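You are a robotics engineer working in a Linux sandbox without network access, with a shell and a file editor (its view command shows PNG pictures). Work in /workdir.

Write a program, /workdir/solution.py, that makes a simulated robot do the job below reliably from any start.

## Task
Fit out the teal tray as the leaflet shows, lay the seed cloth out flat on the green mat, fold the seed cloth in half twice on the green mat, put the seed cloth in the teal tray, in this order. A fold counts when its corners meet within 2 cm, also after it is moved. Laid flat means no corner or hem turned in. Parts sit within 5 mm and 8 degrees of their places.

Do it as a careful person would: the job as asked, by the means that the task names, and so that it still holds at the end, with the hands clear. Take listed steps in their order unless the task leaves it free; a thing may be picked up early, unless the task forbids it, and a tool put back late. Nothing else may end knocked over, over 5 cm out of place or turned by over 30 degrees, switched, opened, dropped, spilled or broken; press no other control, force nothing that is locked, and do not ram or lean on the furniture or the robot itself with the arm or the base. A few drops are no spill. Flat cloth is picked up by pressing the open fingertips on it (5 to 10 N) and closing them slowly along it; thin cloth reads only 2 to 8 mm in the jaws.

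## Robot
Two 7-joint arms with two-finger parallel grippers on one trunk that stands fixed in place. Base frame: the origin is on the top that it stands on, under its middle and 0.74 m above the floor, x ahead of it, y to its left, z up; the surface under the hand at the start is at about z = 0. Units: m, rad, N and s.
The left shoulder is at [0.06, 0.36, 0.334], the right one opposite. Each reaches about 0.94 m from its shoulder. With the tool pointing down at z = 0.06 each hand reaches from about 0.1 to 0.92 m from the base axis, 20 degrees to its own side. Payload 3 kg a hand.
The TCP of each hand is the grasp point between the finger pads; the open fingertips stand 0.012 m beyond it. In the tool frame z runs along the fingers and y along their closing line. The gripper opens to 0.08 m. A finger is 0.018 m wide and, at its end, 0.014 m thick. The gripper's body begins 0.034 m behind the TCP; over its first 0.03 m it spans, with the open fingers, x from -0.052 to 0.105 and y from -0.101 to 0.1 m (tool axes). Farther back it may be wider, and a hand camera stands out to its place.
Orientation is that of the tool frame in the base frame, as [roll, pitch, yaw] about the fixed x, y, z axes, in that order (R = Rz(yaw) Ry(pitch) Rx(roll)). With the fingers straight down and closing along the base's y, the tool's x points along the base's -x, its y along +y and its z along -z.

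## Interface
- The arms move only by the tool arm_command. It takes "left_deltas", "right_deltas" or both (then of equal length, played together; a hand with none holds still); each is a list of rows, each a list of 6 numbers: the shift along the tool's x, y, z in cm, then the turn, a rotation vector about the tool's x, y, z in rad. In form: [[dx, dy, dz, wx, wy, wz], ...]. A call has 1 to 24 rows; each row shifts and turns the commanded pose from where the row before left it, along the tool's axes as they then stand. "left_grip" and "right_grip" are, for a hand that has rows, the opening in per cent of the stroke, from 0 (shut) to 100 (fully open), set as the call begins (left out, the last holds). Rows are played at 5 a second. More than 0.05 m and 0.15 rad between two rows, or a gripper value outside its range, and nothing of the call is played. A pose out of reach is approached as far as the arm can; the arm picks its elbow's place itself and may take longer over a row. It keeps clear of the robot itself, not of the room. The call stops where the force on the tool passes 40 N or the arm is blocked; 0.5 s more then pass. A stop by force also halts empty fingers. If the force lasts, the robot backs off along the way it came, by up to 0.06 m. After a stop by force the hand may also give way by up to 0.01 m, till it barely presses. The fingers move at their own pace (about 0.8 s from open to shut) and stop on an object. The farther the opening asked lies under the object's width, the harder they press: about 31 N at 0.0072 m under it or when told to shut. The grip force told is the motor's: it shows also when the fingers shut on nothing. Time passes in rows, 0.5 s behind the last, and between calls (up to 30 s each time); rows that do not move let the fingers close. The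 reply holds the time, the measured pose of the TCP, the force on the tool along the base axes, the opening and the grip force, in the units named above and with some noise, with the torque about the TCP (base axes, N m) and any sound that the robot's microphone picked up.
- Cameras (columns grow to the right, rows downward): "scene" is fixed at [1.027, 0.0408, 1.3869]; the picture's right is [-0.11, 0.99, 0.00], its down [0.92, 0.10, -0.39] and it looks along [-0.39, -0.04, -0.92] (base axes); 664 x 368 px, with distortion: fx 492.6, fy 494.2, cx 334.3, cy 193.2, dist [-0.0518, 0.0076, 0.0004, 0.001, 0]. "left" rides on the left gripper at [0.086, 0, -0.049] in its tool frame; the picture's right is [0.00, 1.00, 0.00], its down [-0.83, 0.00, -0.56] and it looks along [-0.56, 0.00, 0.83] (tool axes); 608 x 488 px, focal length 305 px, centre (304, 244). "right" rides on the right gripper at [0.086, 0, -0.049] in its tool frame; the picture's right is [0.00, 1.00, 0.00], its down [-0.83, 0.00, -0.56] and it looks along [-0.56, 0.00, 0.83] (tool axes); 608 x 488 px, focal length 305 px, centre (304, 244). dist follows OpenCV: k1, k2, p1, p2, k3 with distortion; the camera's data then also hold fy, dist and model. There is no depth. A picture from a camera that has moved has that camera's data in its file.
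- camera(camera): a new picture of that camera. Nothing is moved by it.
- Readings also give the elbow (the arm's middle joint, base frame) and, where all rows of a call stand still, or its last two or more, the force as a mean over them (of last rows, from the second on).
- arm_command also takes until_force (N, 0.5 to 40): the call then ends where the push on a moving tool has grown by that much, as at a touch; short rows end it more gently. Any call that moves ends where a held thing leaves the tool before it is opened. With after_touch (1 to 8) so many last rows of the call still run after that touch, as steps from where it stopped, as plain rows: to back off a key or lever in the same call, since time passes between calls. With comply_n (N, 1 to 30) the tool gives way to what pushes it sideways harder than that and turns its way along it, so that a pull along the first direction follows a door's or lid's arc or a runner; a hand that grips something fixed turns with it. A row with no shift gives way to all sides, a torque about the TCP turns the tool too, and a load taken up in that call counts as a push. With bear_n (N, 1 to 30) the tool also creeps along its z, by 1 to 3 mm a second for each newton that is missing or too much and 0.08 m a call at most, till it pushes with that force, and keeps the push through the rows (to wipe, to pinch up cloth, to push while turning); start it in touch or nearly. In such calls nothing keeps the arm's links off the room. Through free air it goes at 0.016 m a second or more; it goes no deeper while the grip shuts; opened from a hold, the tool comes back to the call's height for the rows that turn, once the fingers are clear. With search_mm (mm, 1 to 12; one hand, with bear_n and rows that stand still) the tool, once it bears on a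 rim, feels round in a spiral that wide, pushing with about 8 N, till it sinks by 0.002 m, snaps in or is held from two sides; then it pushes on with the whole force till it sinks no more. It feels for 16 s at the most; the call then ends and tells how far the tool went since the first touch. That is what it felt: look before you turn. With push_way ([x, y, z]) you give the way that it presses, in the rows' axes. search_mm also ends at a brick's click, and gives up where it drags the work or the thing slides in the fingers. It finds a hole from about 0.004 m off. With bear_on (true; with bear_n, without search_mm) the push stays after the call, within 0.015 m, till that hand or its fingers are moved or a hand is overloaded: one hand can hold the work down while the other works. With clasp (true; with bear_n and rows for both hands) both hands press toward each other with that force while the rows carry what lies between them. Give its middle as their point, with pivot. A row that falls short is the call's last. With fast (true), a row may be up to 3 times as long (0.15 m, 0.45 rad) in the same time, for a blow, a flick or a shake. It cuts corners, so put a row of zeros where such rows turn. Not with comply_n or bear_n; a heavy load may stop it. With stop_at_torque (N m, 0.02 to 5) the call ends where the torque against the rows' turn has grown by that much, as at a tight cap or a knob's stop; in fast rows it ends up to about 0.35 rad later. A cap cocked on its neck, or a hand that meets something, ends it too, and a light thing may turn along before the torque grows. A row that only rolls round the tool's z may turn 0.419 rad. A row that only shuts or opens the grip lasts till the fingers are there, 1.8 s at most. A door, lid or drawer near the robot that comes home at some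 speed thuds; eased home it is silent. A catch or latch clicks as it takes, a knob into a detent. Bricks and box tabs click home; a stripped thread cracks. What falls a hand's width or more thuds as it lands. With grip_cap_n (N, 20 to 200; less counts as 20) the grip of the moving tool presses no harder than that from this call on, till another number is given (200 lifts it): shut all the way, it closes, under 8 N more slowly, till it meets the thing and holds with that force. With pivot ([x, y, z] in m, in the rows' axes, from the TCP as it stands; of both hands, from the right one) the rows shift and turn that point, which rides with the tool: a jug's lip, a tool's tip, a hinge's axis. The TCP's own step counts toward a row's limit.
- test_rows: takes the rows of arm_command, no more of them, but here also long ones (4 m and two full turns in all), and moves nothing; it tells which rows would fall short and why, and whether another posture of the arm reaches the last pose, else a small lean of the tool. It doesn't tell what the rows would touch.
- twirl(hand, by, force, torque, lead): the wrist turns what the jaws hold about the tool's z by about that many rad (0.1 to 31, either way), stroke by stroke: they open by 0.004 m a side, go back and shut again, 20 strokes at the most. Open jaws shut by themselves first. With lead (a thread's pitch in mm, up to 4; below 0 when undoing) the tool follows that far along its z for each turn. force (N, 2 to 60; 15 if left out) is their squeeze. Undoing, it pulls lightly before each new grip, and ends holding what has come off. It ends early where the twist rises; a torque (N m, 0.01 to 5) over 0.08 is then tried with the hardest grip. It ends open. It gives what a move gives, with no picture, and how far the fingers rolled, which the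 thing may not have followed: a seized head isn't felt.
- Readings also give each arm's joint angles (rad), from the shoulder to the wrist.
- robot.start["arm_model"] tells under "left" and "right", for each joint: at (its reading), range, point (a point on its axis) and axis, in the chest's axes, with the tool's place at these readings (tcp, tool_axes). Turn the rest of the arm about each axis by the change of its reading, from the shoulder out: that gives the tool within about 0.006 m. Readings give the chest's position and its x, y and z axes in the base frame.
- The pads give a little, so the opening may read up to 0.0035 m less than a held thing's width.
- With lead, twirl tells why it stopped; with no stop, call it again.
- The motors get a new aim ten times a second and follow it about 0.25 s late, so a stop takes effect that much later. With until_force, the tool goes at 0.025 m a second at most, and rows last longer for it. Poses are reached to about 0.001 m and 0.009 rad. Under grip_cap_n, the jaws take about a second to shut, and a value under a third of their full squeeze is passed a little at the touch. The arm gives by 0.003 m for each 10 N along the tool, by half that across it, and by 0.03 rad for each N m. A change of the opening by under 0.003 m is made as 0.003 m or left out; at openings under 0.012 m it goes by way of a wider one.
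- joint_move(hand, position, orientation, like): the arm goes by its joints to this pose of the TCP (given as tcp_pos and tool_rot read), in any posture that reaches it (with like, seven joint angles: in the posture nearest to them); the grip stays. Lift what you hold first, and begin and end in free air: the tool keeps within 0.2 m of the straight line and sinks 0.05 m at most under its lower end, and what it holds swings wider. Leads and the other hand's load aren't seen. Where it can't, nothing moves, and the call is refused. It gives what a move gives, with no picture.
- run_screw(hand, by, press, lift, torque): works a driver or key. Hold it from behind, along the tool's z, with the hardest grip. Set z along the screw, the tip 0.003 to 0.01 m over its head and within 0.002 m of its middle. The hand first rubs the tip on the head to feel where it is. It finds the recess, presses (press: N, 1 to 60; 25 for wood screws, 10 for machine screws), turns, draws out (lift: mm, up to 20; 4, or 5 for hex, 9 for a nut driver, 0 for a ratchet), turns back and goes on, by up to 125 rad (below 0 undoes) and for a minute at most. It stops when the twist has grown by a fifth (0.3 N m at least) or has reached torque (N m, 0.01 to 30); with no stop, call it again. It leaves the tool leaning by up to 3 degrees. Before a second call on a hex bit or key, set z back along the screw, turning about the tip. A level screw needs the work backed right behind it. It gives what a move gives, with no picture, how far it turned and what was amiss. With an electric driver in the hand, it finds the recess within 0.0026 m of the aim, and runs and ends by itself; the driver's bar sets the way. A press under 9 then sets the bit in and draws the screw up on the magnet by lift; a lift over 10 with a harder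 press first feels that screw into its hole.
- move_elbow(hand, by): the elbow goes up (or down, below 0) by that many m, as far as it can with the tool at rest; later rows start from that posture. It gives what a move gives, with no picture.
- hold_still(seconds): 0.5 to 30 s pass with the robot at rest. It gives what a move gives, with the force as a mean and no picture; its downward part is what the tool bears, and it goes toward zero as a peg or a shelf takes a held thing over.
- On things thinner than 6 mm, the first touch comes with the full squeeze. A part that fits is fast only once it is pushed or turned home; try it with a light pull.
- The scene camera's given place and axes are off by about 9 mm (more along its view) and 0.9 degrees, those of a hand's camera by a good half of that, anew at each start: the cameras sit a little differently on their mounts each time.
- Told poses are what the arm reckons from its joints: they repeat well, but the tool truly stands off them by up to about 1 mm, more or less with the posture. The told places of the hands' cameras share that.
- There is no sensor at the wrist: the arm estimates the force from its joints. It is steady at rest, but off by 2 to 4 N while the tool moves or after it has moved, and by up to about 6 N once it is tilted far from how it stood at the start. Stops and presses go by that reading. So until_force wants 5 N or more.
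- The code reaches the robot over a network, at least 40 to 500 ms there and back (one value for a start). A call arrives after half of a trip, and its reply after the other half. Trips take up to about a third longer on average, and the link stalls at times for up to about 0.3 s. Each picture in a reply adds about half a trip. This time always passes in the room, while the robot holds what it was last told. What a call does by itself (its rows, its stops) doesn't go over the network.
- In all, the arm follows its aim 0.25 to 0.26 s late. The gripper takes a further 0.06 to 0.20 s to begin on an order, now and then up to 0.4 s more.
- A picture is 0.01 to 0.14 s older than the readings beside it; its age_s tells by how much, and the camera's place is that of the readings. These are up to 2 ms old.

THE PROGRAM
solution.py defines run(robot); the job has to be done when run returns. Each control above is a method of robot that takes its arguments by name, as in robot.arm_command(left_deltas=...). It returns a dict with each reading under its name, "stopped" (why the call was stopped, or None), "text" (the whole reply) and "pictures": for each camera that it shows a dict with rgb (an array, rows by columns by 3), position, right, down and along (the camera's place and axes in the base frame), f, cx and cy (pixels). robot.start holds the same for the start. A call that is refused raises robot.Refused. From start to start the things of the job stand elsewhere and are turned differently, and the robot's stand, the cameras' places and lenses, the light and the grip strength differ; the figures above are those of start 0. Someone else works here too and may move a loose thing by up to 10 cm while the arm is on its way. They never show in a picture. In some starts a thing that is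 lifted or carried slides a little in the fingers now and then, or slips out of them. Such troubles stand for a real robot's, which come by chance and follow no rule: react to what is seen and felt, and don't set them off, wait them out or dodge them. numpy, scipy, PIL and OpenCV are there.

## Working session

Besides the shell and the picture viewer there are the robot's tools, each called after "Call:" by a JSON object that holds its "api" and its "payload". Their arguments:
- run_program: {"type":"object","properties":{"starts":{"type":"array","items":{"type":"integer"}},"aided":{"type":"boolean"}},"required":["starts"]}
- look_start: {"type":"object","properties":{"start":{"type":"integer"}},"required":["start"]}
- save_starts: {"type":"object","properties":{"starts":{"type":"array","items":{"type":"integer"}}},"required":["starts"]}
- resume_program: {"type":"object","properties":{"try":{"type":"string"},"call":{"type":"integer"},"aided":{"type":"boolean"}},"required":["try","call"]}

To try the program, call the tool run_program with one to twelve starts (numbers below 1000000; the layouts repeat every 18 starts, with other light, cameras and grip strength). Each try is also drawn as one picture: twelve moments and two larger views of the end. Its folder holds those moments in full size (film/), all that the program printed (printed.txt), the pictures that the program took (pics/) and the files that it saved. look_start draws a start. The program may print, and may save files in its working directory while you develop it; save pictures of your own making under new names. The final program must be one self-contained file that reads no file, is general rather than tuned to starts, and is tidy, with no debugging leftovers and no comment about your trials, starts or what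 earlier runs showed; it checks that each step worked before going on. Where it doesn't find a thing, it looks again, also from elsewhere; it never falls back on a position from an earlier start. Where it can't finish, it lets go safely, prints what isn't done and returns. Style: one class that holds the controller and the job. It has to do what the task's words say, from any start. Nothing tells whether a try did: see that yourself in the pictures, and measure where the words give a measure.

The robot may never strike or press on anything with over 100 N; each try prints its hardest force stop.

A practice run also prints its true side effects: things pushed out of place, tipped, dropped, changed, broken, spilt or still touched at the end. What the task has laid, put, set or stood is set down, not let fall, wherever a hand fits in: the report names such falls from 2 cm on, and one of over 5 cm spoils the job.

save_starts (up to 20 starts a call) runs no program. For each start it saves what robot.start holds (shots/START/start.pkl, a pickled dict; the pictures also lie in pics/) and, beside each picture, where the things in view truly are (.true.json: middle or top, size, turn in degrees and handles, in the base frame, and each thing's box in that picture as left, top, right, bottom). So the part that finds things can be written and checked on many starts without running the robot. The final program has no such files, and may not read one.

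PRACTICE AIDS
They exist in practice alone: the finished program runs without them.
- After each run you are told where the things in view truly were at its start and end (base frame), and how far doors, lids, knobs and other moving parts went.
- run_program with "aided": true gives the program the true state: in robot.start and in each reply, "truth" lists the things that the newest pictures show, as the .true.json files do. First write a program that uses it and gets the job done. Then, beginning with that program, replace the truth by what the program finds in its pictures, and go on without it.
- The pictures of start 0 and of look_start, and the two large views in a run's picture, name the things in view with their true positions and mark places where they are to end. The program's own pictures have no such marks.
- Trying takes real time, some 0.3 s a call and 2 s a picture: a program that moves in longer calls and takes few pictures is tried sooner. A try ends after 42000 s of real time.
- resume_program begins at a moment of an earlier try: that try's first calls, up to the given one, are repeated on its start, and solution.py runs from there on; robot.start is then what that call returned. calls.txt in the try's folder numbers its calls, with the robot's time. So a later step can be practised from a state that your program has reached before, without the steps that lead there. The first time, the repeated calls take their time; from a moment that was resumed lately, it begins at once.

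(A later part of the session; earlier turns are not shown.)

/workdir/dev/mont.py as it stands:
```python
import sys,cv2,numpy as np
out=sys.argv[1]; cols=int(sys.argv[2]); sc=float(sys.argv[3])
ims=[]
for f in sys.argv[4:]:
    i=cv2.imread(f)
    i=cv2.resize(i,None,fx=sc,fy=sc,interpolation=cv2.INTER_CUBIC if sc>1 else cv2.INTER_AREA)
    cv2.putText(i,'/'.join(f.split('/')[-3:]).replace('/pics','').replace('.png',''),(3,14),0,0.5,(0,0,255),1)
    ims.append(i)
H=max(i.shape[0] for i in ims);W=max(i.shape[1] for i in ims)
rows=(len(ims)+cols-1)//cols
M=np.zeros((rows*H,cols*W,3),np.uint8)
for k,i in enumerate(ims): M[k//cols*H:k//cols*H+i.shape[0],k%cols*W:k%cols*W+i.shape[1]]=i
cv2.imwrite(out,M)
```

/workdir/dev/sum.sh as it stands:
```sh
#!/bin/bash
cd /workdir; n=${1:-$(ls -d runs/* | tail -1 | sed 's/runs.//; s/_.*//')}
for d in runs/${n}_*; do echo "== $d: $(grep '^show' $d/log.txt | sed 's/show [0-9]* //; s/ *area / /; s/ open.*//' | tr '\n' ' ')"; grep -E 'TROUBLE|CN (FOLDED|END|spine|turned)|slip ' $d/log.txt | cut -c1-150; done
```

```bash
cd /workdir && cat src/f_parts.py
```

```text
        self.leaflet = locate_leaflet([self.corrected(view) for view in views[2:4]], self.mat)

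    def table(self, pitch=0.004):
        return table_grid((0.16, self.mat[1] - 0.64), (self.mat[0] + 0.27, self.mat[1] + 0.56), pitch)

    def seat(self, slot):
        return beside(self.tray, (0.0, slot), TRAY_FLOOR + LATH[2] / 2)

    def look_round(self, wider=0.0):
        """Find the tray, the board, the laths and the free part of the mat, from three sides."""
        self.rise(HANDS)
        views = []
        for x, aside, z, yaw, pitch in ((0.41, 0.38, 0.33, 0.4, -0.2), (0.5, 0.47, 0.33, 1.57, -0.15), (0.66, 0.25, 0.31, 2.8, -0.1)):
            self.move({hand: camera_pose((x, self.mat[1] + max(aside - wider, 0.25) * SIDE[hand]), z + wider / 2, -yaw * SIDE[hand], pitch)
                       for hand in HANDS}, opening=STROKE)
            views += [self.look(hand) for hand in HANDS]
            self.unwind()
        grid = self.table()
        allowed = np.ones(grid.shape[:2], np.float32)
        if self.leaflet is not None:
            allowed[(grid @ self.leaflet.normal < self.leaflet.depth) & (np.abs(grid[..., 1] - self.mat[1]) < 0.24)] = 0
        self.tray = locate_tray(views[0::2], grid)
        self.board = locate_board(views[1::2], grid[:-15])
        self.laths = locate_laths(views, grid, allowed, [] if self.tray is None else [self.seat(slot) for slot in SLOTS])
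        green = np.any([sample(mat_mask(view.rgb).astype(np.float32), project(view, at(grid, 0.0))) > 0.5 for view in views], 0)
        taken = (covered(grid - self.mat[:2], self.mat[2], np.full(2, self.mat[3] - 0.02), 0.004) > 0.5) & ~green
        self.clearance = 0.004 * cv2.distanceTransform((~taken).astype(np.uint8), cv2.DIST_L2, 3)
        PARTS(self)

    def see_tray(self, hand):
        """Find the tray afresh from above; returns the view."""
        for z in (0.27, 0.37, 0.3):
            self.travel(hand, camera_pose(beside(self.tray, (-0.06, 0.0), 0.0), z, self.tray[3], -0.25))
            view = self.look(hand)
            tray = locate_tray([view], self.table())
            if tray is not None:
                moved, self.tray = np.linalg.norm((tray - self.tray)[:2]), tray
                TRAYERR(self)
                if moved < 0.02:
                    return view
        raise Trouble("the tray was not found")

    def tray_stayed(self, hand):
        """Whether the tray is still where it was seen."""
        tray, share = fit_tray([self.look(hand)], self.tray)
        NOTE('   stayed', np.round((tray - self.tray)[[0, 1, 3]] * 1000, 1), round(share, 2))
        ahead, aside = (tray - self.tray)[:2] @ turned(self.tray[3])[:2, :2]
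        return share > 0.3 and abs(ahead) < 0.01 and abs(aside) < 0.004

    # ------------------------------------------------------------ moving rigid things

    def rise(self, hands):
        low = {hand: raised(self.aim[hand], SAFE_HEIGHT - self.aim[hand][2]) for hand in hands
               if self.aim[hand][2] < SAFE_HEIGHT - 0.03}
        if low:
            self.move(low, step=0.03)

    def travel(self, hand, goal):
        """Take one hand to a pose by a way that is clear of the table's things, and park the other."""
        other, start = OTHER[hand], self.aim[hand]
        holding = self.width(hand) < STROKE - 0.01 and self.state[hand + "_grasp_force"] > 5
        self.rise([other])
        parked = pose((0.5, self.mat[1] + SIDE[other] * 0.53 + 0.03), 0.38, -0.3 * SIDE[other])
        if np.linalg.norm(self.aim[other] - parked) > 0.02:
            self.move({other: parked})
        ends = [raised(p, max(SAFE_HEIGHT - p[2], 0.0)) for p in (start, goal)]
        path = [ends[0], *(shifted(p, (max(0.46 - p[0], 0.0), 0.0)) for p in ends), ends[1], goal]
        if np.linalg.norm((goal - start)[:2]) < 0.12 and min(start[2], goal[2]) > 0.1:
            path = [goal]
        path = [p for p, before in zip(path, [start] + path) if np.linalg.norm(p - before) > 1e-4] or [goal]
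        (self.carry if holding else self.move)({hand: path}, step=0.035, rest=1)
        if np.linalg.norm(self.aim[hand] - goal) > 0.004:
            self.move({hand: raised(self.aim[hand], max(0.2 - self.aim[hand][2], 0.0))})
            self.unwind()
            self.move({hand: [ends[1], goal]}, step=0.025, rest=1)
        if np.linalg.norm(self.aim[hand] - goal) > 0.004:
            raise Trouble("the " + hand + " hand could not get to its place")

    def lower(self, hand, goal, clear):
        """Bring a hand down to a pose, feeling its way over the last stretch; returns by how much it fell short."""
        if self.aim[hand][2] > goal[2] + clear + 0.002 and self.move({hand: raised(goal, clear)}, step=0.02):
            return clear
        for _ in range(4):
            before = self.measured(hand)[2]
            self.move({hand: goal}, step=0.004, until_force=7)
            if self.measured(hand)[2] - goal[2] < 0.006 or before - self.measured(hand)[2] < 0.003:
                break
        LOG('lowered', self, [hand])
        return self.measured(hand)[2] - goal[2]

    def release(self, hand, opening):
        self.stay([hand], 1, opening=opening)
        self.move({hand: shifted(raised(self.aim[hand], 0.06), -0.06 * tool_axes(self.aim[hand])[:2, 2])}, step=0.02)

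    # ------------------------------------------------------------ the laths

    def lath_grips(self, hand, lath, offsets):
        """The ways in which a hand can take a lath, the best first; an offset puts its middle ahead of the fingers."""
        grips, boxes = [], self.boxes(lath)
        jaws = ((0.046, 0.0), (0.039, 0.0), (0.032, 0.0), (0.036, 0.005), (0.036, -0.005))
        for turns, offset, (opening, aside) in product(range(-2, 3), offsets, jaws):
            place = pose(lath, lath[2], lath[3] + turns * np.pi, lath[4] * (-1) ** turns)
            p = bringing(pose((offset, aside), 0.0, 0.0), place)
            if not in_reach(hand, p):
                continue
            tips = finger_points(p, opening)
            floor = max([0.001] + [size[2] for box, size in boxes if beyond_box(tips, box, size).min() < 0.0025])
            depth = min(p[2] - floor - 0.0015, 0.003)
            bite = depth + (0.006 if abs(lath[5]) < 0.25 else 0.003 if abs(lath[5]) < 1.0 else 0.009)
            p[2] += TIP - depth
            missed = sum(np.linalg.norm((miss - p)[:2]) < 0.012 for miss in self.misses)
            if self.room_at(p, skip=lath) > 0.008 and self.room_at(raised(p, 0.1), STROKE) > 0.008 and bite > -0.001:
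                worth = 100 * bite + 10 * opening - 20 * abs(aside) - 2 * abs(offset) - 0.05 * abs(p[3] + SIDE[hand] * 0.9) - 0.4 * missed
                grips.append(SimpleNamespace(pose=p, opening=opening, bite=bite, worth=worth,
                                             held=pose((offset, 0.0), depth - TIP, 0.0)))
        return sorted(grips, key=lambda grip: -grip.worth)

    def seating_grips(self, lath):
        """The grips with which the left hand can put a lath straight into the tray."""
        grips = self.lath_grips("left", lath, (0.04,)) if abs(lath[5]) < 0.3 and abs(lath[4]) < 0.04 else []
        return [grip for grip in grips if grip.bite > 0.007 and np.linalg.norm(grip.pose[:2] - shoulder("left")) < 0.75]

    def take_lath(self, hand, lath, grip):
        """Take a lath, after a last look at it from just above."""
        self.move({hand: self.aim[hand]}, opening=STROKE)
        self.travel(hand, raised(grip.pose, 0.1))
        view = self.look(hand)
        now, share = fit_lath([view], [yellowness(view)], lath, [0.01, 0.01, FIXED, 0.05, FIXED, FIXED], (16, 8, 4, 2))
        NOTE('   hover', hand, np.round((now - lath)[[0, 1, 3]] * 1000, 1), round(share, 2), 'bite %.1f open %.0f s %.0f' % (grip.bite * 1000, grip.opening * 1000, grip.held[0] * 1000))
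        if share < 0.25 or np.linalg.norm((now - lath)[:2]) > 0.025:
            raise Trouble("the lath is no longer where it was seen")
        goal = shifted(grip.pose, now - lath) + [0, 0, 0, now[3] - lath[3], 0, 0]
        goal[:2] += (turned(now[3] - lath[3]) - np.eye(3))[:2, :2] @ (grip.pose - lath)[:2]
        self.stay([hand], 1, opening=grip.opening)
        short = self.lower(hand, goal, 0.025)
        if short < grip.bite - 0.0015:
            self.stay([hand], 1, opening=0.0)
            LOG('shut', self, [hand])
            self.move({hand: raised(self.aim[hand], 0.008)}, step=0.004)
            if 0.008 < self.width(hand) < 0.029:
                self.laths = [other for other in self.laths if other is not lath]
                self.carry({hand: raised(self.aim[hand], 0.06)}, step=0.02)
                LOG('lifted', self, [hand])
                return grip.held - [0, 0, max(short, 0.0), 0, 0, 0]
        self.misses.append(grip.pose)
        self.release(hand, grip.opening)
        raise Trouble("a lath could not be taken")

    def free_place(self, hand, held):
        """Where on the mat a hand can lay its lath for the left hand."""
        places = np.array([pose(self.mat[:2] + [x, y], LATH[2] / 2, yaw)
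                           for x, y, yaw in product(*[np.arange(-0.165, 0.17, 0.015)] * 2, np.pi / 4 * np.arange(-4, 5))])
        along, across = (places[:, None, :2] + np.linspace(-0.109, 0.109, 9)[:, None] * way(places[:, 3] + turn).T[:, None]
                         for turn in (0.0, np.pi / 2))
        own, hands = (sample(self.clearance, (spots - self.table()[0, 0])[..., ::-1] / 0.004, 1.0) for spots in (along, across))
        worth = (np.minimum(own.min(1), 0.07) + 0.01 * np.minimum(hands / 0.02, 1).sum(1)
                 - 0.003 * np.abs(places[:, 3] - self.aim[hand][3]) - 0.1 * np.abs(places[:, 1] - self.mat[1] - 0.08))
        for k in np.argsort(-worth):
            if (own[k].min() < 0.02 or np.abs(along[k] - self.mat[:2]).max() > self.mat[3] / 2 - 0.03
                    or any(beyond_box(along[k], box, size).min() < 0.05 for box, size in self.boxes())):
                continue
            p = bringing(held, places[k])
            if in_reach(hand, p) and self.room_at(p) > 0.003 and self.seating_grips(places[k]):
                return places[k]
        raise Trouble("there is no room on the mat for a lath")

    def lay_lath(self, hand, held):
        """Lay a held lath flat on the mat; returns its place. One that is held on edge is then tipped over."""
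        place = self.free_place(hand, held)
        goal = bringing(held, place)
        NOTE('   stage', np.round(place, 3), np.round(goal, 3))
        if self.width(hand) > 0.017:
            self.travel(hand, raised(goal, 0.1))
            self.lower(hand, raised(goal, -0.002), 0.018)
        else:
            side = left_of(way(goal[3])) * np.sign(cross(way(goal[3]), self.mat[:2] - goal[:2]) or 1.0)
            goal = shifted(goal, -0.018 * side)
            self.travel(hand, raised(goal, 0.1))
            self.lower(hand, raised(goal, 0.004), 0.018)
            self.stay([hand], 1, opening=0.05)
            start = pose(goal, TIP + 0.018, goal[3])
            self.move({hand: [start, shifted(start, 0.036 * side)]}, step=0.006, rest=1)
        self.release(hand, 0.05)
        return place

    def lath_in_hand(self, hand, held):
        """How a lath lies in a hand, seen against the mat, or None if its end is out of sight."""
        self.carry({hand: shifted(self.aim[hand], -0.2 * left_of(way(self.tray[3])))}, rest=1)
        view = seen_from_hand(self.look(hand), self.measured(hand))
        image = yellowness(view)
        points = np.linspace([-0.095, 0, 0], [-0.03, 0, 0], 131) + [0, 0, held[2]]
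        yellow = sample(image, project(view, points)[None])[0] > 0.3
        if yellow[:12].any() or not yellow.any():
            return None
        guess = held + [points[yellow.argmax(), 0] + LATH[0] / 2 - held[0], 0, 0, 0, 0, 0]
        now, share = fit_lath([view], [image], guess, [0.01, 0.001, 0.002, FIXED, 0.05, FIXED], (24, 10, 5, 3), LATH - [0.001, 0.0013, 0.001])
        NOTE('   in hand', np.round(now * 1000, 1), round(share, 2), round(held[2] * 1000, 1))
        return now * [1, 0, 1, 0, 1, 0] if share > 0.4 else None

    def seat_lath(self, held, slot):
        """Lower the left hand's lath into a slot."""
        hand = "left"
        for _ in range(3):
            self.see_tray(hand)
            now = self.lath_in_hand(hand, held)
            if now is None:
                break
            goal = bringing(now, self.seat(slot))
            self.carry({hand: [raised(goal, 0.12), raised(goal, 0.07)]}, step=0.03, rest=1)
            if self.tray_stayed(hand):
                short = self.lower(hand, raised(goal, -0.003), 0.04) - 0.003
                NOTE('   short %.1f' % (short * 1000))
                if short < 0.005 and self.holds(hand):
                    self.release(hand, 0.031)
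                    return
            self.carry({hand: raised(self.aim[hand], 0.05)}, step=0.02)
        self.lay_lath(hand, held)

    def bring_lath(self, loose, slot):
        """Bring the handiest of the loose laths into a slot, by way of the mat if need be."""
        direct = [(grip.worth, lath, grip) for lath in loose for grip in self.seating_grips(lath)[:1]]
        if not direct:
            options = [(grip.worth - 2 * np.linalg.norm(lath[:2] - self.mat[:2]) - np.linalg.norm(lath[:2] - shoulder(hand)), hand, lath, grip)
                       for lath in loose for hand in HANDS for grip in self.lath_grips(hand, lath, np.arange(-0.09, 0.091, 0.015))[:1]]
            if not options:
                raise Trouble("no loose lath can be reached")
            _, hand, lath, grip = max(options, key=lambda option: option[0])
            lath = self.lay_lath(hand, self.take_lath(hand, lath, grip))
            direct = [(0.0, lath, self.seating_grips(lath)[0])]
        _, lath, grip = max(direct, key=lambda option: option[0])
        held = self.take_lath("left", lath, grip)
        if self.width("left") > 0.019:
            self.seat_lath(held, slot)
        else:
            self.lay_lath("left", held)

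    def fit_laths(self):
        """Fill the tray's four slots."""
        failures = 0
        for _ in range(ROUNDS):
            self.look_round(0.07 * (failures % 3))
            try:
                if self.tray is None:
                    raise Trouble("the tray was not found")
                self.label = None if self.board is None else beside(self.board, HOLDER, BOARD[2] + PLATE_HEIGHT)
                slots = [slot_of(lath, self.tray) for lath in self.laths]
                empty = [slot for slot in SLOTS if slot not in slots]
                if not empty:
                    return
                self.bring_lath([lath for lath, slot in zip(self.laths, slots) if slot is None], empty[0])
                failures = 0
            except Trouble as trouble:
                NOTE('TROUBLE', trouble)
                failures += 1
                if failures > GIVE_UP: raise
        raise Trouble("the laths are not all in their slots")

    # ------------------------------------------------------------ the label

    def see_label(self, hand, label, lean, height):
        """Look from above at a label that should stand at a place; returns where it stands, or None."""
        self.travel(hand, raised(pose(label, label[2], label[3], lean), height))
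        place, share = fit_label(self.look(hand), label, [0.006, 0.006, FIXED, 0.05, FIXED, FIXED], 0.034)
        NOTE('   label', np.round(place * 1000, 1), round(share, 2), [(t['centre'], t['yaw'], t['tilt']) for t in TRUE(self, 'white seed label')])
        return place if share > 0.5 else None

    def take_label(self, hand, lean):
        """Take the label by the edges of its plate; returns its place in the hand."""
        self.move({hand: self.aim[hand]}, opening=STROKE)
        for height in (0.09, 0.05):
            place = self.see_label(hand, self.label, lean, height)
            if place is None:
                raise Trouble("the label was not found")
            self.label = place
        held = pose((0.0, 0.0), -0.004, 0.0, lean)
        if self.lower(hand, bringing(held, place), 0.03) < 0.005:
            self.stay([hand], 1, opening=0.0)
            LOG('shut', self, [hand])
            if abs(self.width(hand) - PLATE[1]) < 0.006:
                self.label = None
                self.carry({hand: raised(self.aim[hand], 0.035)}, step=0.008)
                return held
        self.release(hand, STROKE)
        raise Trouble("the label could not be taken")

    def seat_label(self, hand, held):
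        """Lower a held label into the tray's pocket."""
        for _ in range(5):
            self.see_tray(hand)
            seat = beside(self.tray, POCKET, POCKET_FLOOR + PLATE_HEIGHT)
            self.carry({hand: [raised(bringing(held, seat), z) for z in (0.09, 0.042)]}, step=0.025, rest=1)
            view = self.look(hand)
            now, share = fit_label(seen_from_hand(view, self.measured(hand)), held, [0.002, 0.001, 0.002, 0.05, 0.1, 0.02], 0.0)
            pocket = locate_pocket(view, self.tray)
            NOTE('   in hand', np.round(now * 1000, 1).tolist(), round(share, 2), None if pocket is None else np.round((pocket - seat[:2]) * 1000, 1))
            held = now if share > 0.5 else held
            if pocket is not None:
                seat[:2] = pocket
                goal = bringing(held, seat)
                self.carry({hand: raised(goal, 0.032)}, step=0.005, rest=1)
                if self.lower(hand, raised(goal, -0.005), 0.04) > 0.012:
                    self.stay([hand], 3, bear_n=12, search_mm=4, push_way=(-UP @ tool_axes(goal)).tolist())
                    LOG('searched', self, [hand])
                    self.lower(hand, pose(self.aim[hand], goal[2] - 0.005, *goal[3:]), 0.04)
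                NOTE('   short %.1f' % ((self.measured(hand)[2] - goal[2]) * 1000))
                if abs(self.measured(hand)[2] - goal[2]) < 0.0042 and self.holds(hand):
                    self.release(hand, 0.07)
                    self.label = seat
                    return
            self.carry({hand: raised(self.aim[hand], 0.04)}, step=0.01)
        raise Trouble("the label would not go into the pocket")

    def fit_label(self):
        pocket = beside(self.tray, POCKET, 0.0)
        options = [(max(abs(np.linalg.norm(arm_of(hand, pose(p, 0.0, p[3], lean))) - 0.54) for p in (pocket, self.label))
                    + 0.1 * abs(lean), hand, lean) for hand in HANDS for lean in (-0.2, -0.1, 0.0, 0.1, 0.2)]
        _, hand, lean = min(options)
        NOTE('   label by', hand, lean)
        self.seat_label(hand, self.take_label(hand, lean))
        self.see_label(hand, self.label, lean, 0.08)
```

```bash
cd /workdir && dev/sum.sh 051; ls runs/051_start0
```

```text
== runs/051_start0:  0.12  0.21  0.41  0.56  0.68 sweep 1.00 sweep 0.99 sweep 0.99  0.99 sweep 0.90 sweep 0.89 sweep 0.90 sweep 0.89 sweep 0.89 sweep 0.89  0.89 sweep 0.99 FLAT 1.01 fold 1.01 fold 0.51 stack 0.25 end 
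   CN FOLDED [[484,165,5],[486,-151,8],[482,-154,14],[485,162,19]] pairs 8 14 all 319 0.019
   CN FOLDED [[456,-12,1],[464,-28,11],[461,-40,6],[456,-2,1]] pairs 10 13 all 39 0.043
   CN spine [[450,-17,1],[457,-40,10],[455,-50,7],[451,-6,1]] pairs 11 11 all 45 0.056
   CN turned [[476,97,1],[487,75,9],[487,65,7],[475,109,1]] pairs 10 12 all 46 0.1
   CN END [[466,262,6],[475,241,14],[473,236,15],[467,265,5]] pairs 3 5 all 31 0.049
== runs/051_start1:  0.12  0.21  0.31  0.31  0.33  0.75  0.72  0.82 sweep 0.98 sweep 0.99 sweep 0.99 sweep 0.99  0.99 
TROUBLE the cloth would not lie flat
== runs/051_start11:  0.14  0.29  0.30  0.31  0.35  0.28  0.29  0.35  0.46 
  56.6 slip      l [542 224 380] F[ 0 -1  1] w2.7 g20 | r [ 541 -112  380] F[-1  1 -2] w3.3 g20 |  rt159
TROUBLE the cloth would not lie flat
== runs/051_start12:  0.13  0.32 sweep 0.82 sweep 0.83 sweep 0.83 sweep 0.83 sweep 0.84 sweep 0.84  0.84 sweep 0.88 sweep 0.98 FLAT 0.99 fold 0.99 fold 0.51 stack 0.26 end 
   CN FOLDED [[479,67,8],[485,60,3],[486,-251,5],[489,-248,19]] pairs 10 15 all 318 0.019
   CN FOLDED [[465,-132,6],[499,-147,2],[503,-156,28],[478,-135,29]] pairs 27 28 all 50 0.029
   CN spine [[462,-133,5],[496,-162,1],[496,-163,8],[475,-141,20]] pairs 7 21 all 45 0.044
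   CN turned [[425,22,4],[448,-15,1],[447,-16,6],[433,4,17]] pairs 5 24 all 44 0.087
   CN END [[457,182,6],[477,157,5],[475,158,13],[468,182,28]] pairs 8 25 all 35 0.04
== runs/051_start13:  0.13  0.34  0.33  0.34  0.58 sweep 0.95 sweep 0.96 sweep 0.97 sweep 0.97  0.97 sweep 0.91 sweep 0.99 FLAT 0.99 fold 0.99 fold 0.50 stack 0.25 end 
  77.3 slip      l [540 169 381] F[ 1 -4  1] w2.0 g39 | r [ 541 -160  380] F[1 4 2] w3.4 g17 |  rt213
   CN FOLDED [[483,-151,14],[486,-146,9],[486,166,10],[482,160,16]] pairs 8 9 all 317 0.016
   CN FOLDED [[466,-37,13],[465,-30,12],[446,-10,1],[449,-4,1]] pairs 7 7 all 39 0.025
   CN spine [[471,-45,15],[469,-39,14],[448,-22,1],[449,-15,1]] pairs 6 7 all 40 0.045
   CN turned [[497,78,10],[495,83,11],[474,98,1],[475,105,1]] pairs 5 7 all 36 0.088
   CN END [[490,249,21],[489,254,19],[471,256,5],[482,239,5]] pairs 5 20 all 26 0.038
== runs/051_start14:  0.14  0.25  0.26  0.40  0.29  0.38  0.35  0.36  0.44 
 108.5 slip      l [539 170 380] F[-1  0  0] w2.9 g33 | r [ 541 -164  380] F[1 1 0] w2.5 g33 |  rt343
TROUBLE the cloth would not lie flat
== runs/051_start2:  0.14  0.24  0.23  0.78 sweep 1.01 FLAT 1.00 fold 1.00 fold 0.51 stack 0.28 end 
   CN FOLDED [[485,-105,2],[484,209,1],[480,216,10],[485,-100,17]] pairs 12 16 all 321 0.017
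   CN FOLDED [[504,-19,3],[519,6,1],[482,20,1],[472,8,10]] pairs 18 29 all 48 0.043
   CN spine [[504,-22,4],[516,-1,2],[480,15,2],[477,6,11]] pairs 13 24 all 44 0.067
   CN turned [[500,118,1],[516,139,2],[483,156,1],[474,153,7]] pairs 11 26 all 45 0.109
   CN END [[505,288,14],[515,307,7],[484,316,5],[477,319,13]] pairs 11 23 all 42 0.036
== runs/051_start3:  0.12  0.42  0.50  0.50  0.37  0.50 sweep 0.98 sweep 0.98  0.97 sweep 0.95 sweep 0.97 sweep 0.97 sweep 0.94  0.97 sweep 0.88 sweep 0.91 sweep 0.91 sweep 0.96 sweep 0.95 sweep 0.96  0.98 
TROUBLE the cloth would not lie flat
== runs/051_start4:  0.12  0.37  0.58 sweep 1.00 sweep 0.99 sweep 0.99 sweep 0.99  0.99 sweep 0.99 sweep 1.00 FLAT 1.00 fold 1.00 fold 0.51 stack 0.26 end 
   CN FOLDED [[483,217,1],[483,-99,2],[478,-99,7],[479,211,2]] pairs 7 7 all 316 0.015
   CN FOLDED [[485,5,1],[485,2,6],[461,15,5],[472,28,1]] pairs 6 17 all 29 0.027
   CN spine [[490,-12,1],[491,-14,6],[467,-3,4],[477,12,1]] pairs 5 18 all 30 0.045
   CN turned [[496,113,1],[497,110,6],[474,125,5],[486,136,1]] pairs 6 17 all 29 0.087
   CN END [[486,288,7],[489,288,12],[470,302,5],[480,302,5]] pairs 6 10 all 25 0.044
== runs/051_start5:  0.15  0.34  0.70 sweep 0.85 sweep 0.88 sweep 0.89 sweep 0.89 sweep 0.87 sweep 0.87  0.86 sweep 0.87 sweep 0.90 sweep 0.90 sweep 0.98  0.98 FLAT 1.00 fold 1.00 fold 0.51 stack 0.27 end 
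   CN FOLDED [[516,89,1],[493,68,15],[482,-245,15],[486,-227,1]] pairs 23 34 all 336 0.023
   CN FOLDED [[518,-120,1],[453,-125,1],[452,-134,8],[498,-148,7]] pairs 11 35 all 68 0.042
   CN spine [[517,-123,1],[452,-134,1],[450,-136,8],[495,-155,1]] pairs 8 39 all 69 0.049
   CN turned [[486,-53,1],[416,-6,1],[413,1,2],[457,-22,2]] pairs 8 42 all 91 0.087
   CN END [[492,117,5],[431,161,5],[430,177,13],[470,151,8]] pairs 18 40 all 87 0.036
== runs/051_start7:  0.12  0.32  0.43 sweep 0.99 sweep 0.99 sweep 0.99  1.00 FLAT 1.01 fold 1.01 fold 0.52 stack 0.26 end 
  53.9 slip      l [541  72 379] F[-1 -1  0] w3.5 g34 | r [ 540 -264  380] F[1 2 0] w2.3 g34 |  rt177
   CN FOLDED [[482,-253,16],[490,60,21],[484,67,5],[483,-248,1]] pairs 16 18 all 320 0.021
   CN FOLDED [[458,-137,9],[460,-128,1],[473,-153,1],[485,-149,3]] pairs 12 13 all 33 0.031
   CN spine [[464,-141,6],[461,-135,1],[474,-161,1],[490,-157,3]] pairs 8 17 all 36 0.048
   CN turned [[451,-5,5],[455,3,1],[466,-22,1],[482,-18,3]] pairs 10 17 all 34 0.09
   CN END [[450,172,9],[461,163,5],[466,152,5],[483,154,7]] pairs 12 15 all 38 0.052
== runs/051_start9:  0.15  0.31  0.53  0.37  0.81 sweep 0.98 sweep 0.99 FLAT 1.00 fold 1.00 fold 0.51 stack 0.24 end 
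  80.3 slip      l [539 171 380] F[0 0 1] w1.7 g41 | r [ 540 -161  380] F[0 3 0] w1.7 g42 |  rt273
   CN FOLDED [[482,167,12],[486,160,2],[486,-155,4],[479,-146,5]] pairs 11 13 all 322 0.017
   CN FOLDED [[486,-26,1],[494,-25,1],[477,-53,4],[465,-39,1]] pairs 8 19 all 33 0.038
   CN spine [[490,-40,1],[500,-39,1],[473,-65,6],[468,-49,3]] pairs 10 17 all 38 0.06
   CN turned [[507,103,1],[517,104,1],[492,79,3],[485,95,1]] pairs 10 18 all 35 0.103
   CN END [[485,265,5],[486,250,5],[480,248,8],[470,264,9]] pairs 7 15 all 22 0.049
calls.txt
film
film.png
log.txt
pics
printed.txt
show_01.pkl
show_01.png
show_02.pkl
show_02.png
show_03.pkl
show_03.png
show_04.pkl
show_04.png
show_05.pkl
show_05.png
show_06.pkl
show_06.png
show_07.pkl
show_07.png
show_08.pkl
show_08.png
show_09.pkl
show_09.png
show_10.pkl
show_10.png
show_11.pkl
show_11.png
show_12.pkl
show_12.png
show_13.pkl
show_13.png
show_14.pkl
show_14.png
show_15.pkl
show_15.png
show_16.pkl
show_16.png
show_17.pkl
show_17.png
show_18.pkl
show_18.png
show_19.pkl
show_19.png
show_20.pkl
show_20.png
show_21.pkl
show_21.png
show_22.pkl
show_22.png
snap_01.png
snap_02.png
solution.py
```

```bash
cd /workdir && fs=""; for s in 0 2 4 7 9 12 13 5; do d=runs/051_start$s; l=($(ls $d/show_*.png)); n=${#l[@]}; fs="$fs ${l[$((n-3))]} ${l[$((n-2))]}"; done; python3 dev/mont.py v/a.png 4 0.8 $fs; cat start0/pics/000_scene.json | head -30; ls start0/pics shots | head -30
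```

```text
{"position": [1.027, 0.0408, 1.3869], "right": [-0.1101, 0.9939, 0.0], "down": [0.9158, 0.1014, -0.3887], "along": [-0.3864, -0.0428, -0.9214], "f": 492.6, "cx": 334.3, "cy": 193.2, "fy": 494.2, "dist": [-0.0518, 0.0076, 0.0004, 0.001, 0], "model": "radial", "age_s": 0.101}shots:
0
1
10
11
12
13
14
15
16
17
2
3
4
5
6
7
8
9

start0/pics:
000_left.json
000_left.png
000_right.json
000_right.png
000_scene.json
000_scene.png
```

View /workdir/v/a.png

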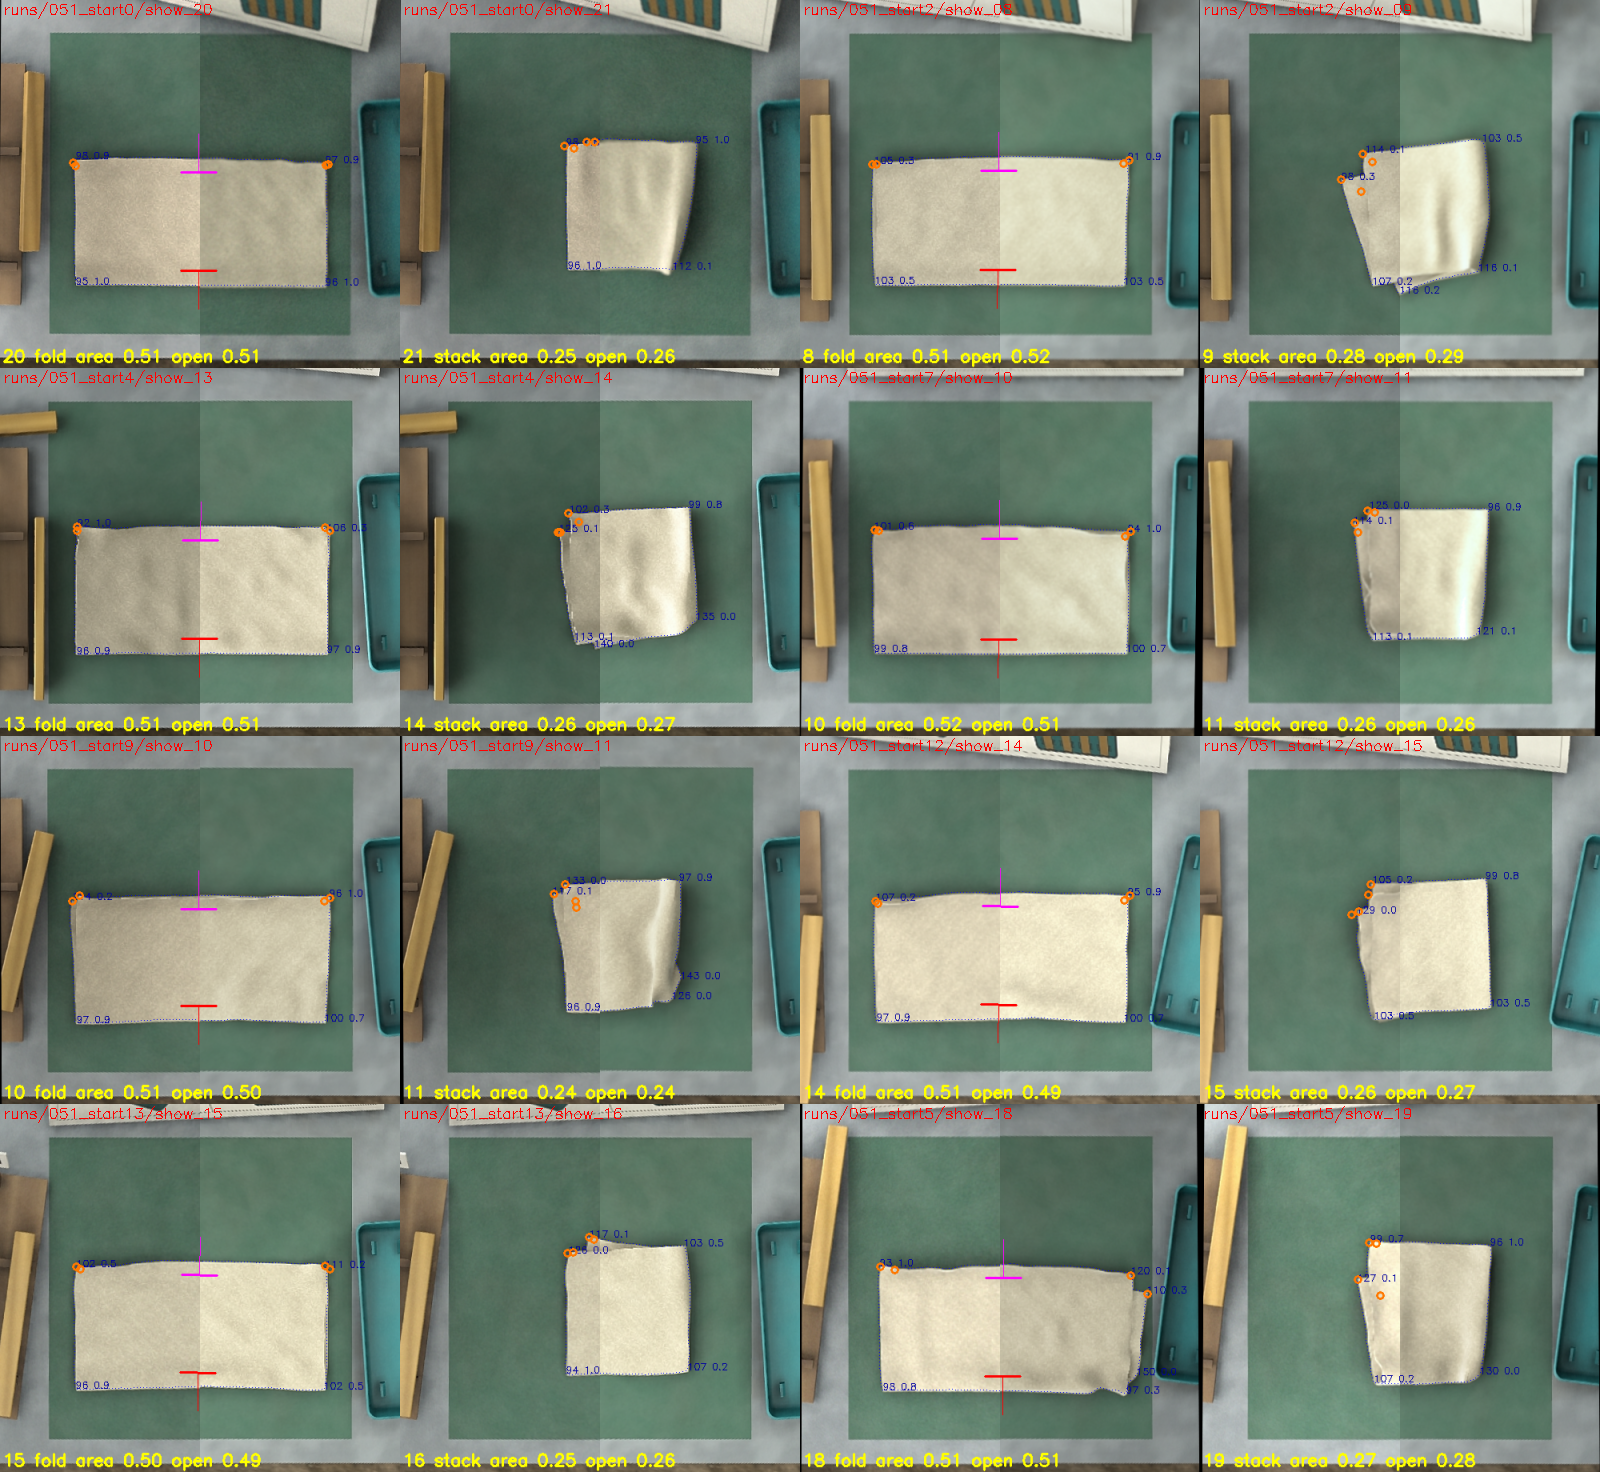

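View /workdir/runs/051_start4/film.png

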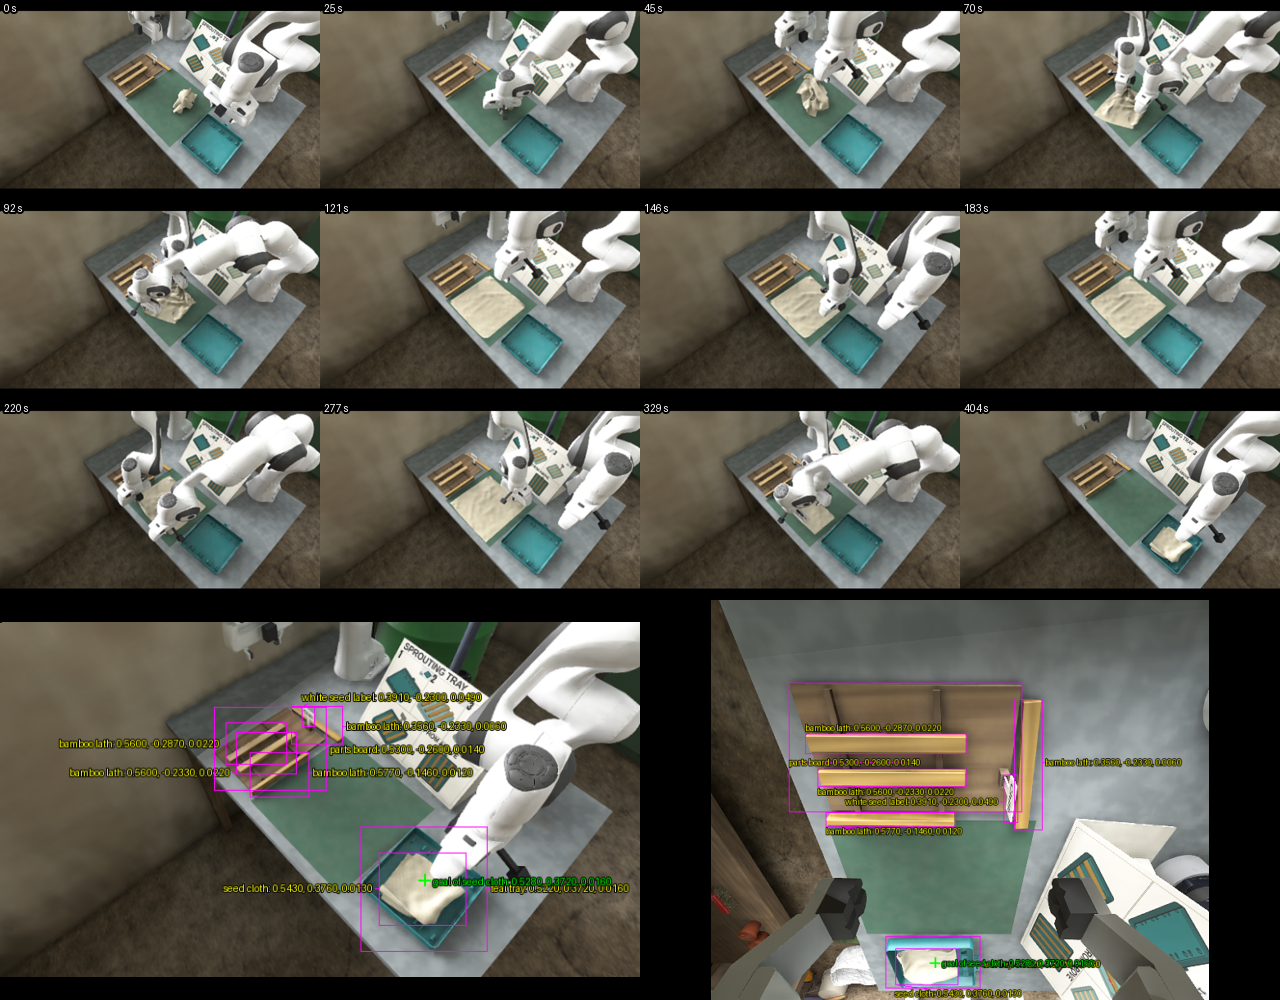

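```bash
cd /workdir && for s in 0 2 4 7 9 12 13; do echo == $s; awk '/CN FOLDED/{n++} n==1 || (n==2 && /FOLDED/)' runs/051_start$s/log.txt | grep -E 'CN|lifted|pinch |pressed' | cut -c1-150; done; fs=""; for s in 0 2 4 7 9 12; do fs="$fs runs/051_start$s/snap_02.png"; done; python3 dev/mont.py v/a.png 2 1.0 $fs
```

```text
== 0
   CN FOLDED [[484,165,5],[486,-151,8],[482,-154,14],[485,162,19]] pairs 8 14 all 319 0.019
 420.3 pressed   l [617   3  16] F[0 1 5] w70.0 g0 | r [497   3  17] F[ 0 -1  3] w70.0 g0 |  rt1002
 423.5 pinch     l [616   2  16] F[-1  0  9] w4.1 g31 | r [498   3  17] F[ 0 -1  9] w4.3 g31 |  rt1021
 424.4 lifted    l [616   3  27] F[-1  1 -1] w3.9 g31 | r [498   2  27] F[0 1 1] w4.2 g31 |  rt1027
   CN pinched [[475,124,7],[487,-121,8],[482,-124,13],[483,122,20]] pairs 8 15 all 248 0.044
   CN up [[456,-96,36],[465,-125,37],[460,-136,37],[463,-71,42]] pairs 12 27 all 65 0.19
   CN laid [[454,-11,1],[461,-24,10],[458,-37,6],[454,-1,1]] pairs 10 14 all 37 0.039
   CN FOLDED [[456,-12,1],[464,-28,11],[461,-40,6],[456,-2,1]] pairs 10 13 all 39 0.043
== 2
   CN FOLDED [[485,-105,2],[484,209,1],[480,216,10],[485,-100,17]] pairs 12 16 all 321 0.017
 190.9 pressed   l [616  51  16] F[2 0 4] w70.0 g0 | r [496  53  17] F[-1  0  5] w69.7 g0 |  rt543
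 193.9 pinch     l [616  51  16] F[ 1 -1  8] w3.9 g33 | r [497  54  17] F[-1 -1  9] w11.5 g33 |  rt557
 195.1 lifted    l [615  52  28] F[ 1 -2 -1] w3.9 g33 | r [496  53  27] F[-1  1  0] w11.2 g33 |  rt563
   CN pinched [[490,-82,1],[499,187,1],[494,193,7],[490,-73,17]] pairs 10 18 all 275 0.042
   CN up [[492,-69,9],[516,-51,17],[483,-30,22],[472,-83,37]] pairs 31 37 all 58 0.188
   CN laid [[509,-17,3],[523,7,1],[484,20,1],[476,9,10]] pairs 16 28 all 48 0.035
   CN FOLDED [[504,-19,3],[519,6,1],[482,20,1],[472,8,10]] pairs 18 29 all 48 0.043
== 4
   CN FOLDED [[483,217,1],[483,-99,2],[478,-99,7],[479,211,2]] pairs 7 7 all 316 0.015
 329.3 pressed   l [617  54  16] F[-2  1  7] w70.1 g0 | r [496  56  17] F[-1 -1  5] w70.1 g0 |  rt773
 335.6 pinch     l [616  53  16] F[-3  0  9] w4.6 g10 | r [497  57  17] F[ 0 -1  9] w4.3 g12 |  rt813
 336.9 lifted    l [614  54  25] F[-2  0  1] w4.3 g9 | r [496  55  28] F[1 0 0] w4.3 g12 |  rt824
   CN pinched [[490,195,2],[488,-78,3],[480,-68,13],[484,180,2]] pairs 16 16 all 273 0.044
   CN up [[479,-35,19],[486,-50,21],[460,-67,38],[463,-40,39]] pairs 17 26 all 42 0.191
   CN laid [[485,4,1],[486,1,6],[462,14,4],[472,28,1]] pairs 6 17 all 31 0.039
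   CN FOLDED [[485,5,1],[485,2,6],[461,15,5],[472,28,1]] pairs 6 17 all 29 0.027
== 7
   CN FOLDED [[482,-253,16],[490,60,21],[484,67,5],[483,-248,1]] pairs 16 18 all 320 0.021
 228.0 pressed   l [617 -99  16] F[-2  3  6] w69.8 g0 | r [495 -98  17] F[1 1 6] w69.4 g0 |  rt608
 234.1 pinch     l [617 -99  16] F[-2  2  9] w3.5 g34 | r [496 -98  17] F[1 3 9] w4.3 g9 |  rt643
 235.1 lifted    l [616 -97  26] F[-2  1  0] w3.5 g34 | r [496 -98  29] F[ 2  2 -1] w4.3 g8 |  rt648
   CN pinched [[480,-220,13],[493,27,19],[491,41,8],[488,-225,1]] pairs 15 18 all 266 0.045
   CN up [[458,-197,18],[469,-154,16],[471,-160,1],[490,-192,3]] pairs 16 36 all 45 0.17
   CN laid [[458,-137,10],[460,-128,1],[473,-153,1],[486,-149,3]] pairs 13 14 all 33 0.039
   CN FOLDED [[458,-137,9],[460,-128,1],[473,-153,1],[485,-149,3]] pairs 12 13 all 33 0.031
== 9
   CN FOLDED [[482,167,12],[486,160,2],[486,-155,4],[479,-146,5]] pairs 11 13 all 322 0.017
 224.1 pressed   l [616   2  16] F[-1  0  4] w69.9 g0 | r [498   3  16] F[0 1 5] w69.9 g0 |  rt658
 230.1 pinch     l [616   2  16] F[-2  1  9] w3.5 g41 | r [500   4  16] F[1 1 9] w4.6 g6 |  rt689
 231.0 lifted    l [615   2  28] F[-3  0  2] w3.5 g41 | r [499   2  27] F[ 2  0 -2] w4.3 g6 |  rt694
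   CN pinched [[490,141,11],[493,139,2],[489,-131,4],[481,-116,3]] pairs 10 17 all 272 0.033
   CN up [[479,-68,26],[479,-82,22],[479,-129,22],[463,-127,44]] pairs 15 27 all 64 0.181
   CN laid [[487,-23,1],[495,-23,1],[481,-50,1],[469,-35,1]] pairs 8 19 all 30 0.029
   CN FOLDED [[486,-26,1],[494,-25,1],[477,-53,4],[465,-39,1]] pairs 8 19 all 33 0.038
== 12
   CN FOLDED [[479,67,8],[485,60,3],[486,-251,5],[489,-248,19]] pairs 10 15 all 318 0.019
 277.2 pressed   l [614 -97  16] F[ 0 -1  5] w70.0 g0 | r [494 -94  17] F[-2  1  3] w69.6 g0 |  rt628
 280.2 pinch     l [613 -97  16] F[ 0 -1  9] w4.4 g24 | r [495 -94  17] F[1 2 9] w11.6 g24 |  rt644
 281.2 lifted    l [612 -96  26] F[ 1 -3 -2] w4.4 g24 | r [494 -95  29] F[1 0 1] w10.8 g22 |  rt649
   CN pinched [[483,36,6],[492,36,2],[493,-228,5],[494,-222,18]] pairs 10 14 all 264 0.041
   CN up [[459,-162,15],[493,-160,2],[502,-197,1],[477,-214,25]] pairs 36 38 all 61 0.171
   CN laid [[465,-132,5],[498,-147,3],[504,-155,29],[479,-135,31]] pairs 28 30 all 51 0.037
   CN FOLDED [[465,-132,6],[499,-147,2],[503,-156,28],[478,-135,29]] pairs 27 28 all 50 0.029
== 13
   CN FOLDED [[483,-151,14],[486,-146,9],[486,166,10],[482,160,16]] pairs 8 9 all 317 0.016
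 331.7 pressed   l [614   1  16] F[0 0 4] w69.9 g0 | r [496   2  17] F[-2 -1  3] w69.9 g0 |  rt809
 337.7 pinch     l [614   1  16] F[ 0 -1  8] w3.8 g39 | r [497   3  17] F[ 2 -2  9] w5.2 g10 |  rt840
 338.7 lifted    l [613   2  28] F[0 1 3] w3.6 g39 | r [496   2  28] F[ 1 -1 -1] w4.8 g8 |  rt847
   CN pinched [[484,-117,14],[486,-115,10],[476,121,11],[477,118,16]] pairs 5 6 all 238 0.042
   CN up [[469,-133,38],[472,-127,39],[464,-92,35],[467,-82,39]] pairs 7 11 all 51 0.188
   CN laid [[464,-35,14],[464,-28,13],[445,-9,2],[448,-3,1]] pairs 7 7 all 38 0.036
   CN FOLDED [[466,-37,13],[465,-30,12],[446,-10,1],[449,-4,1]] pairs 7 7 all 39 0.025
```

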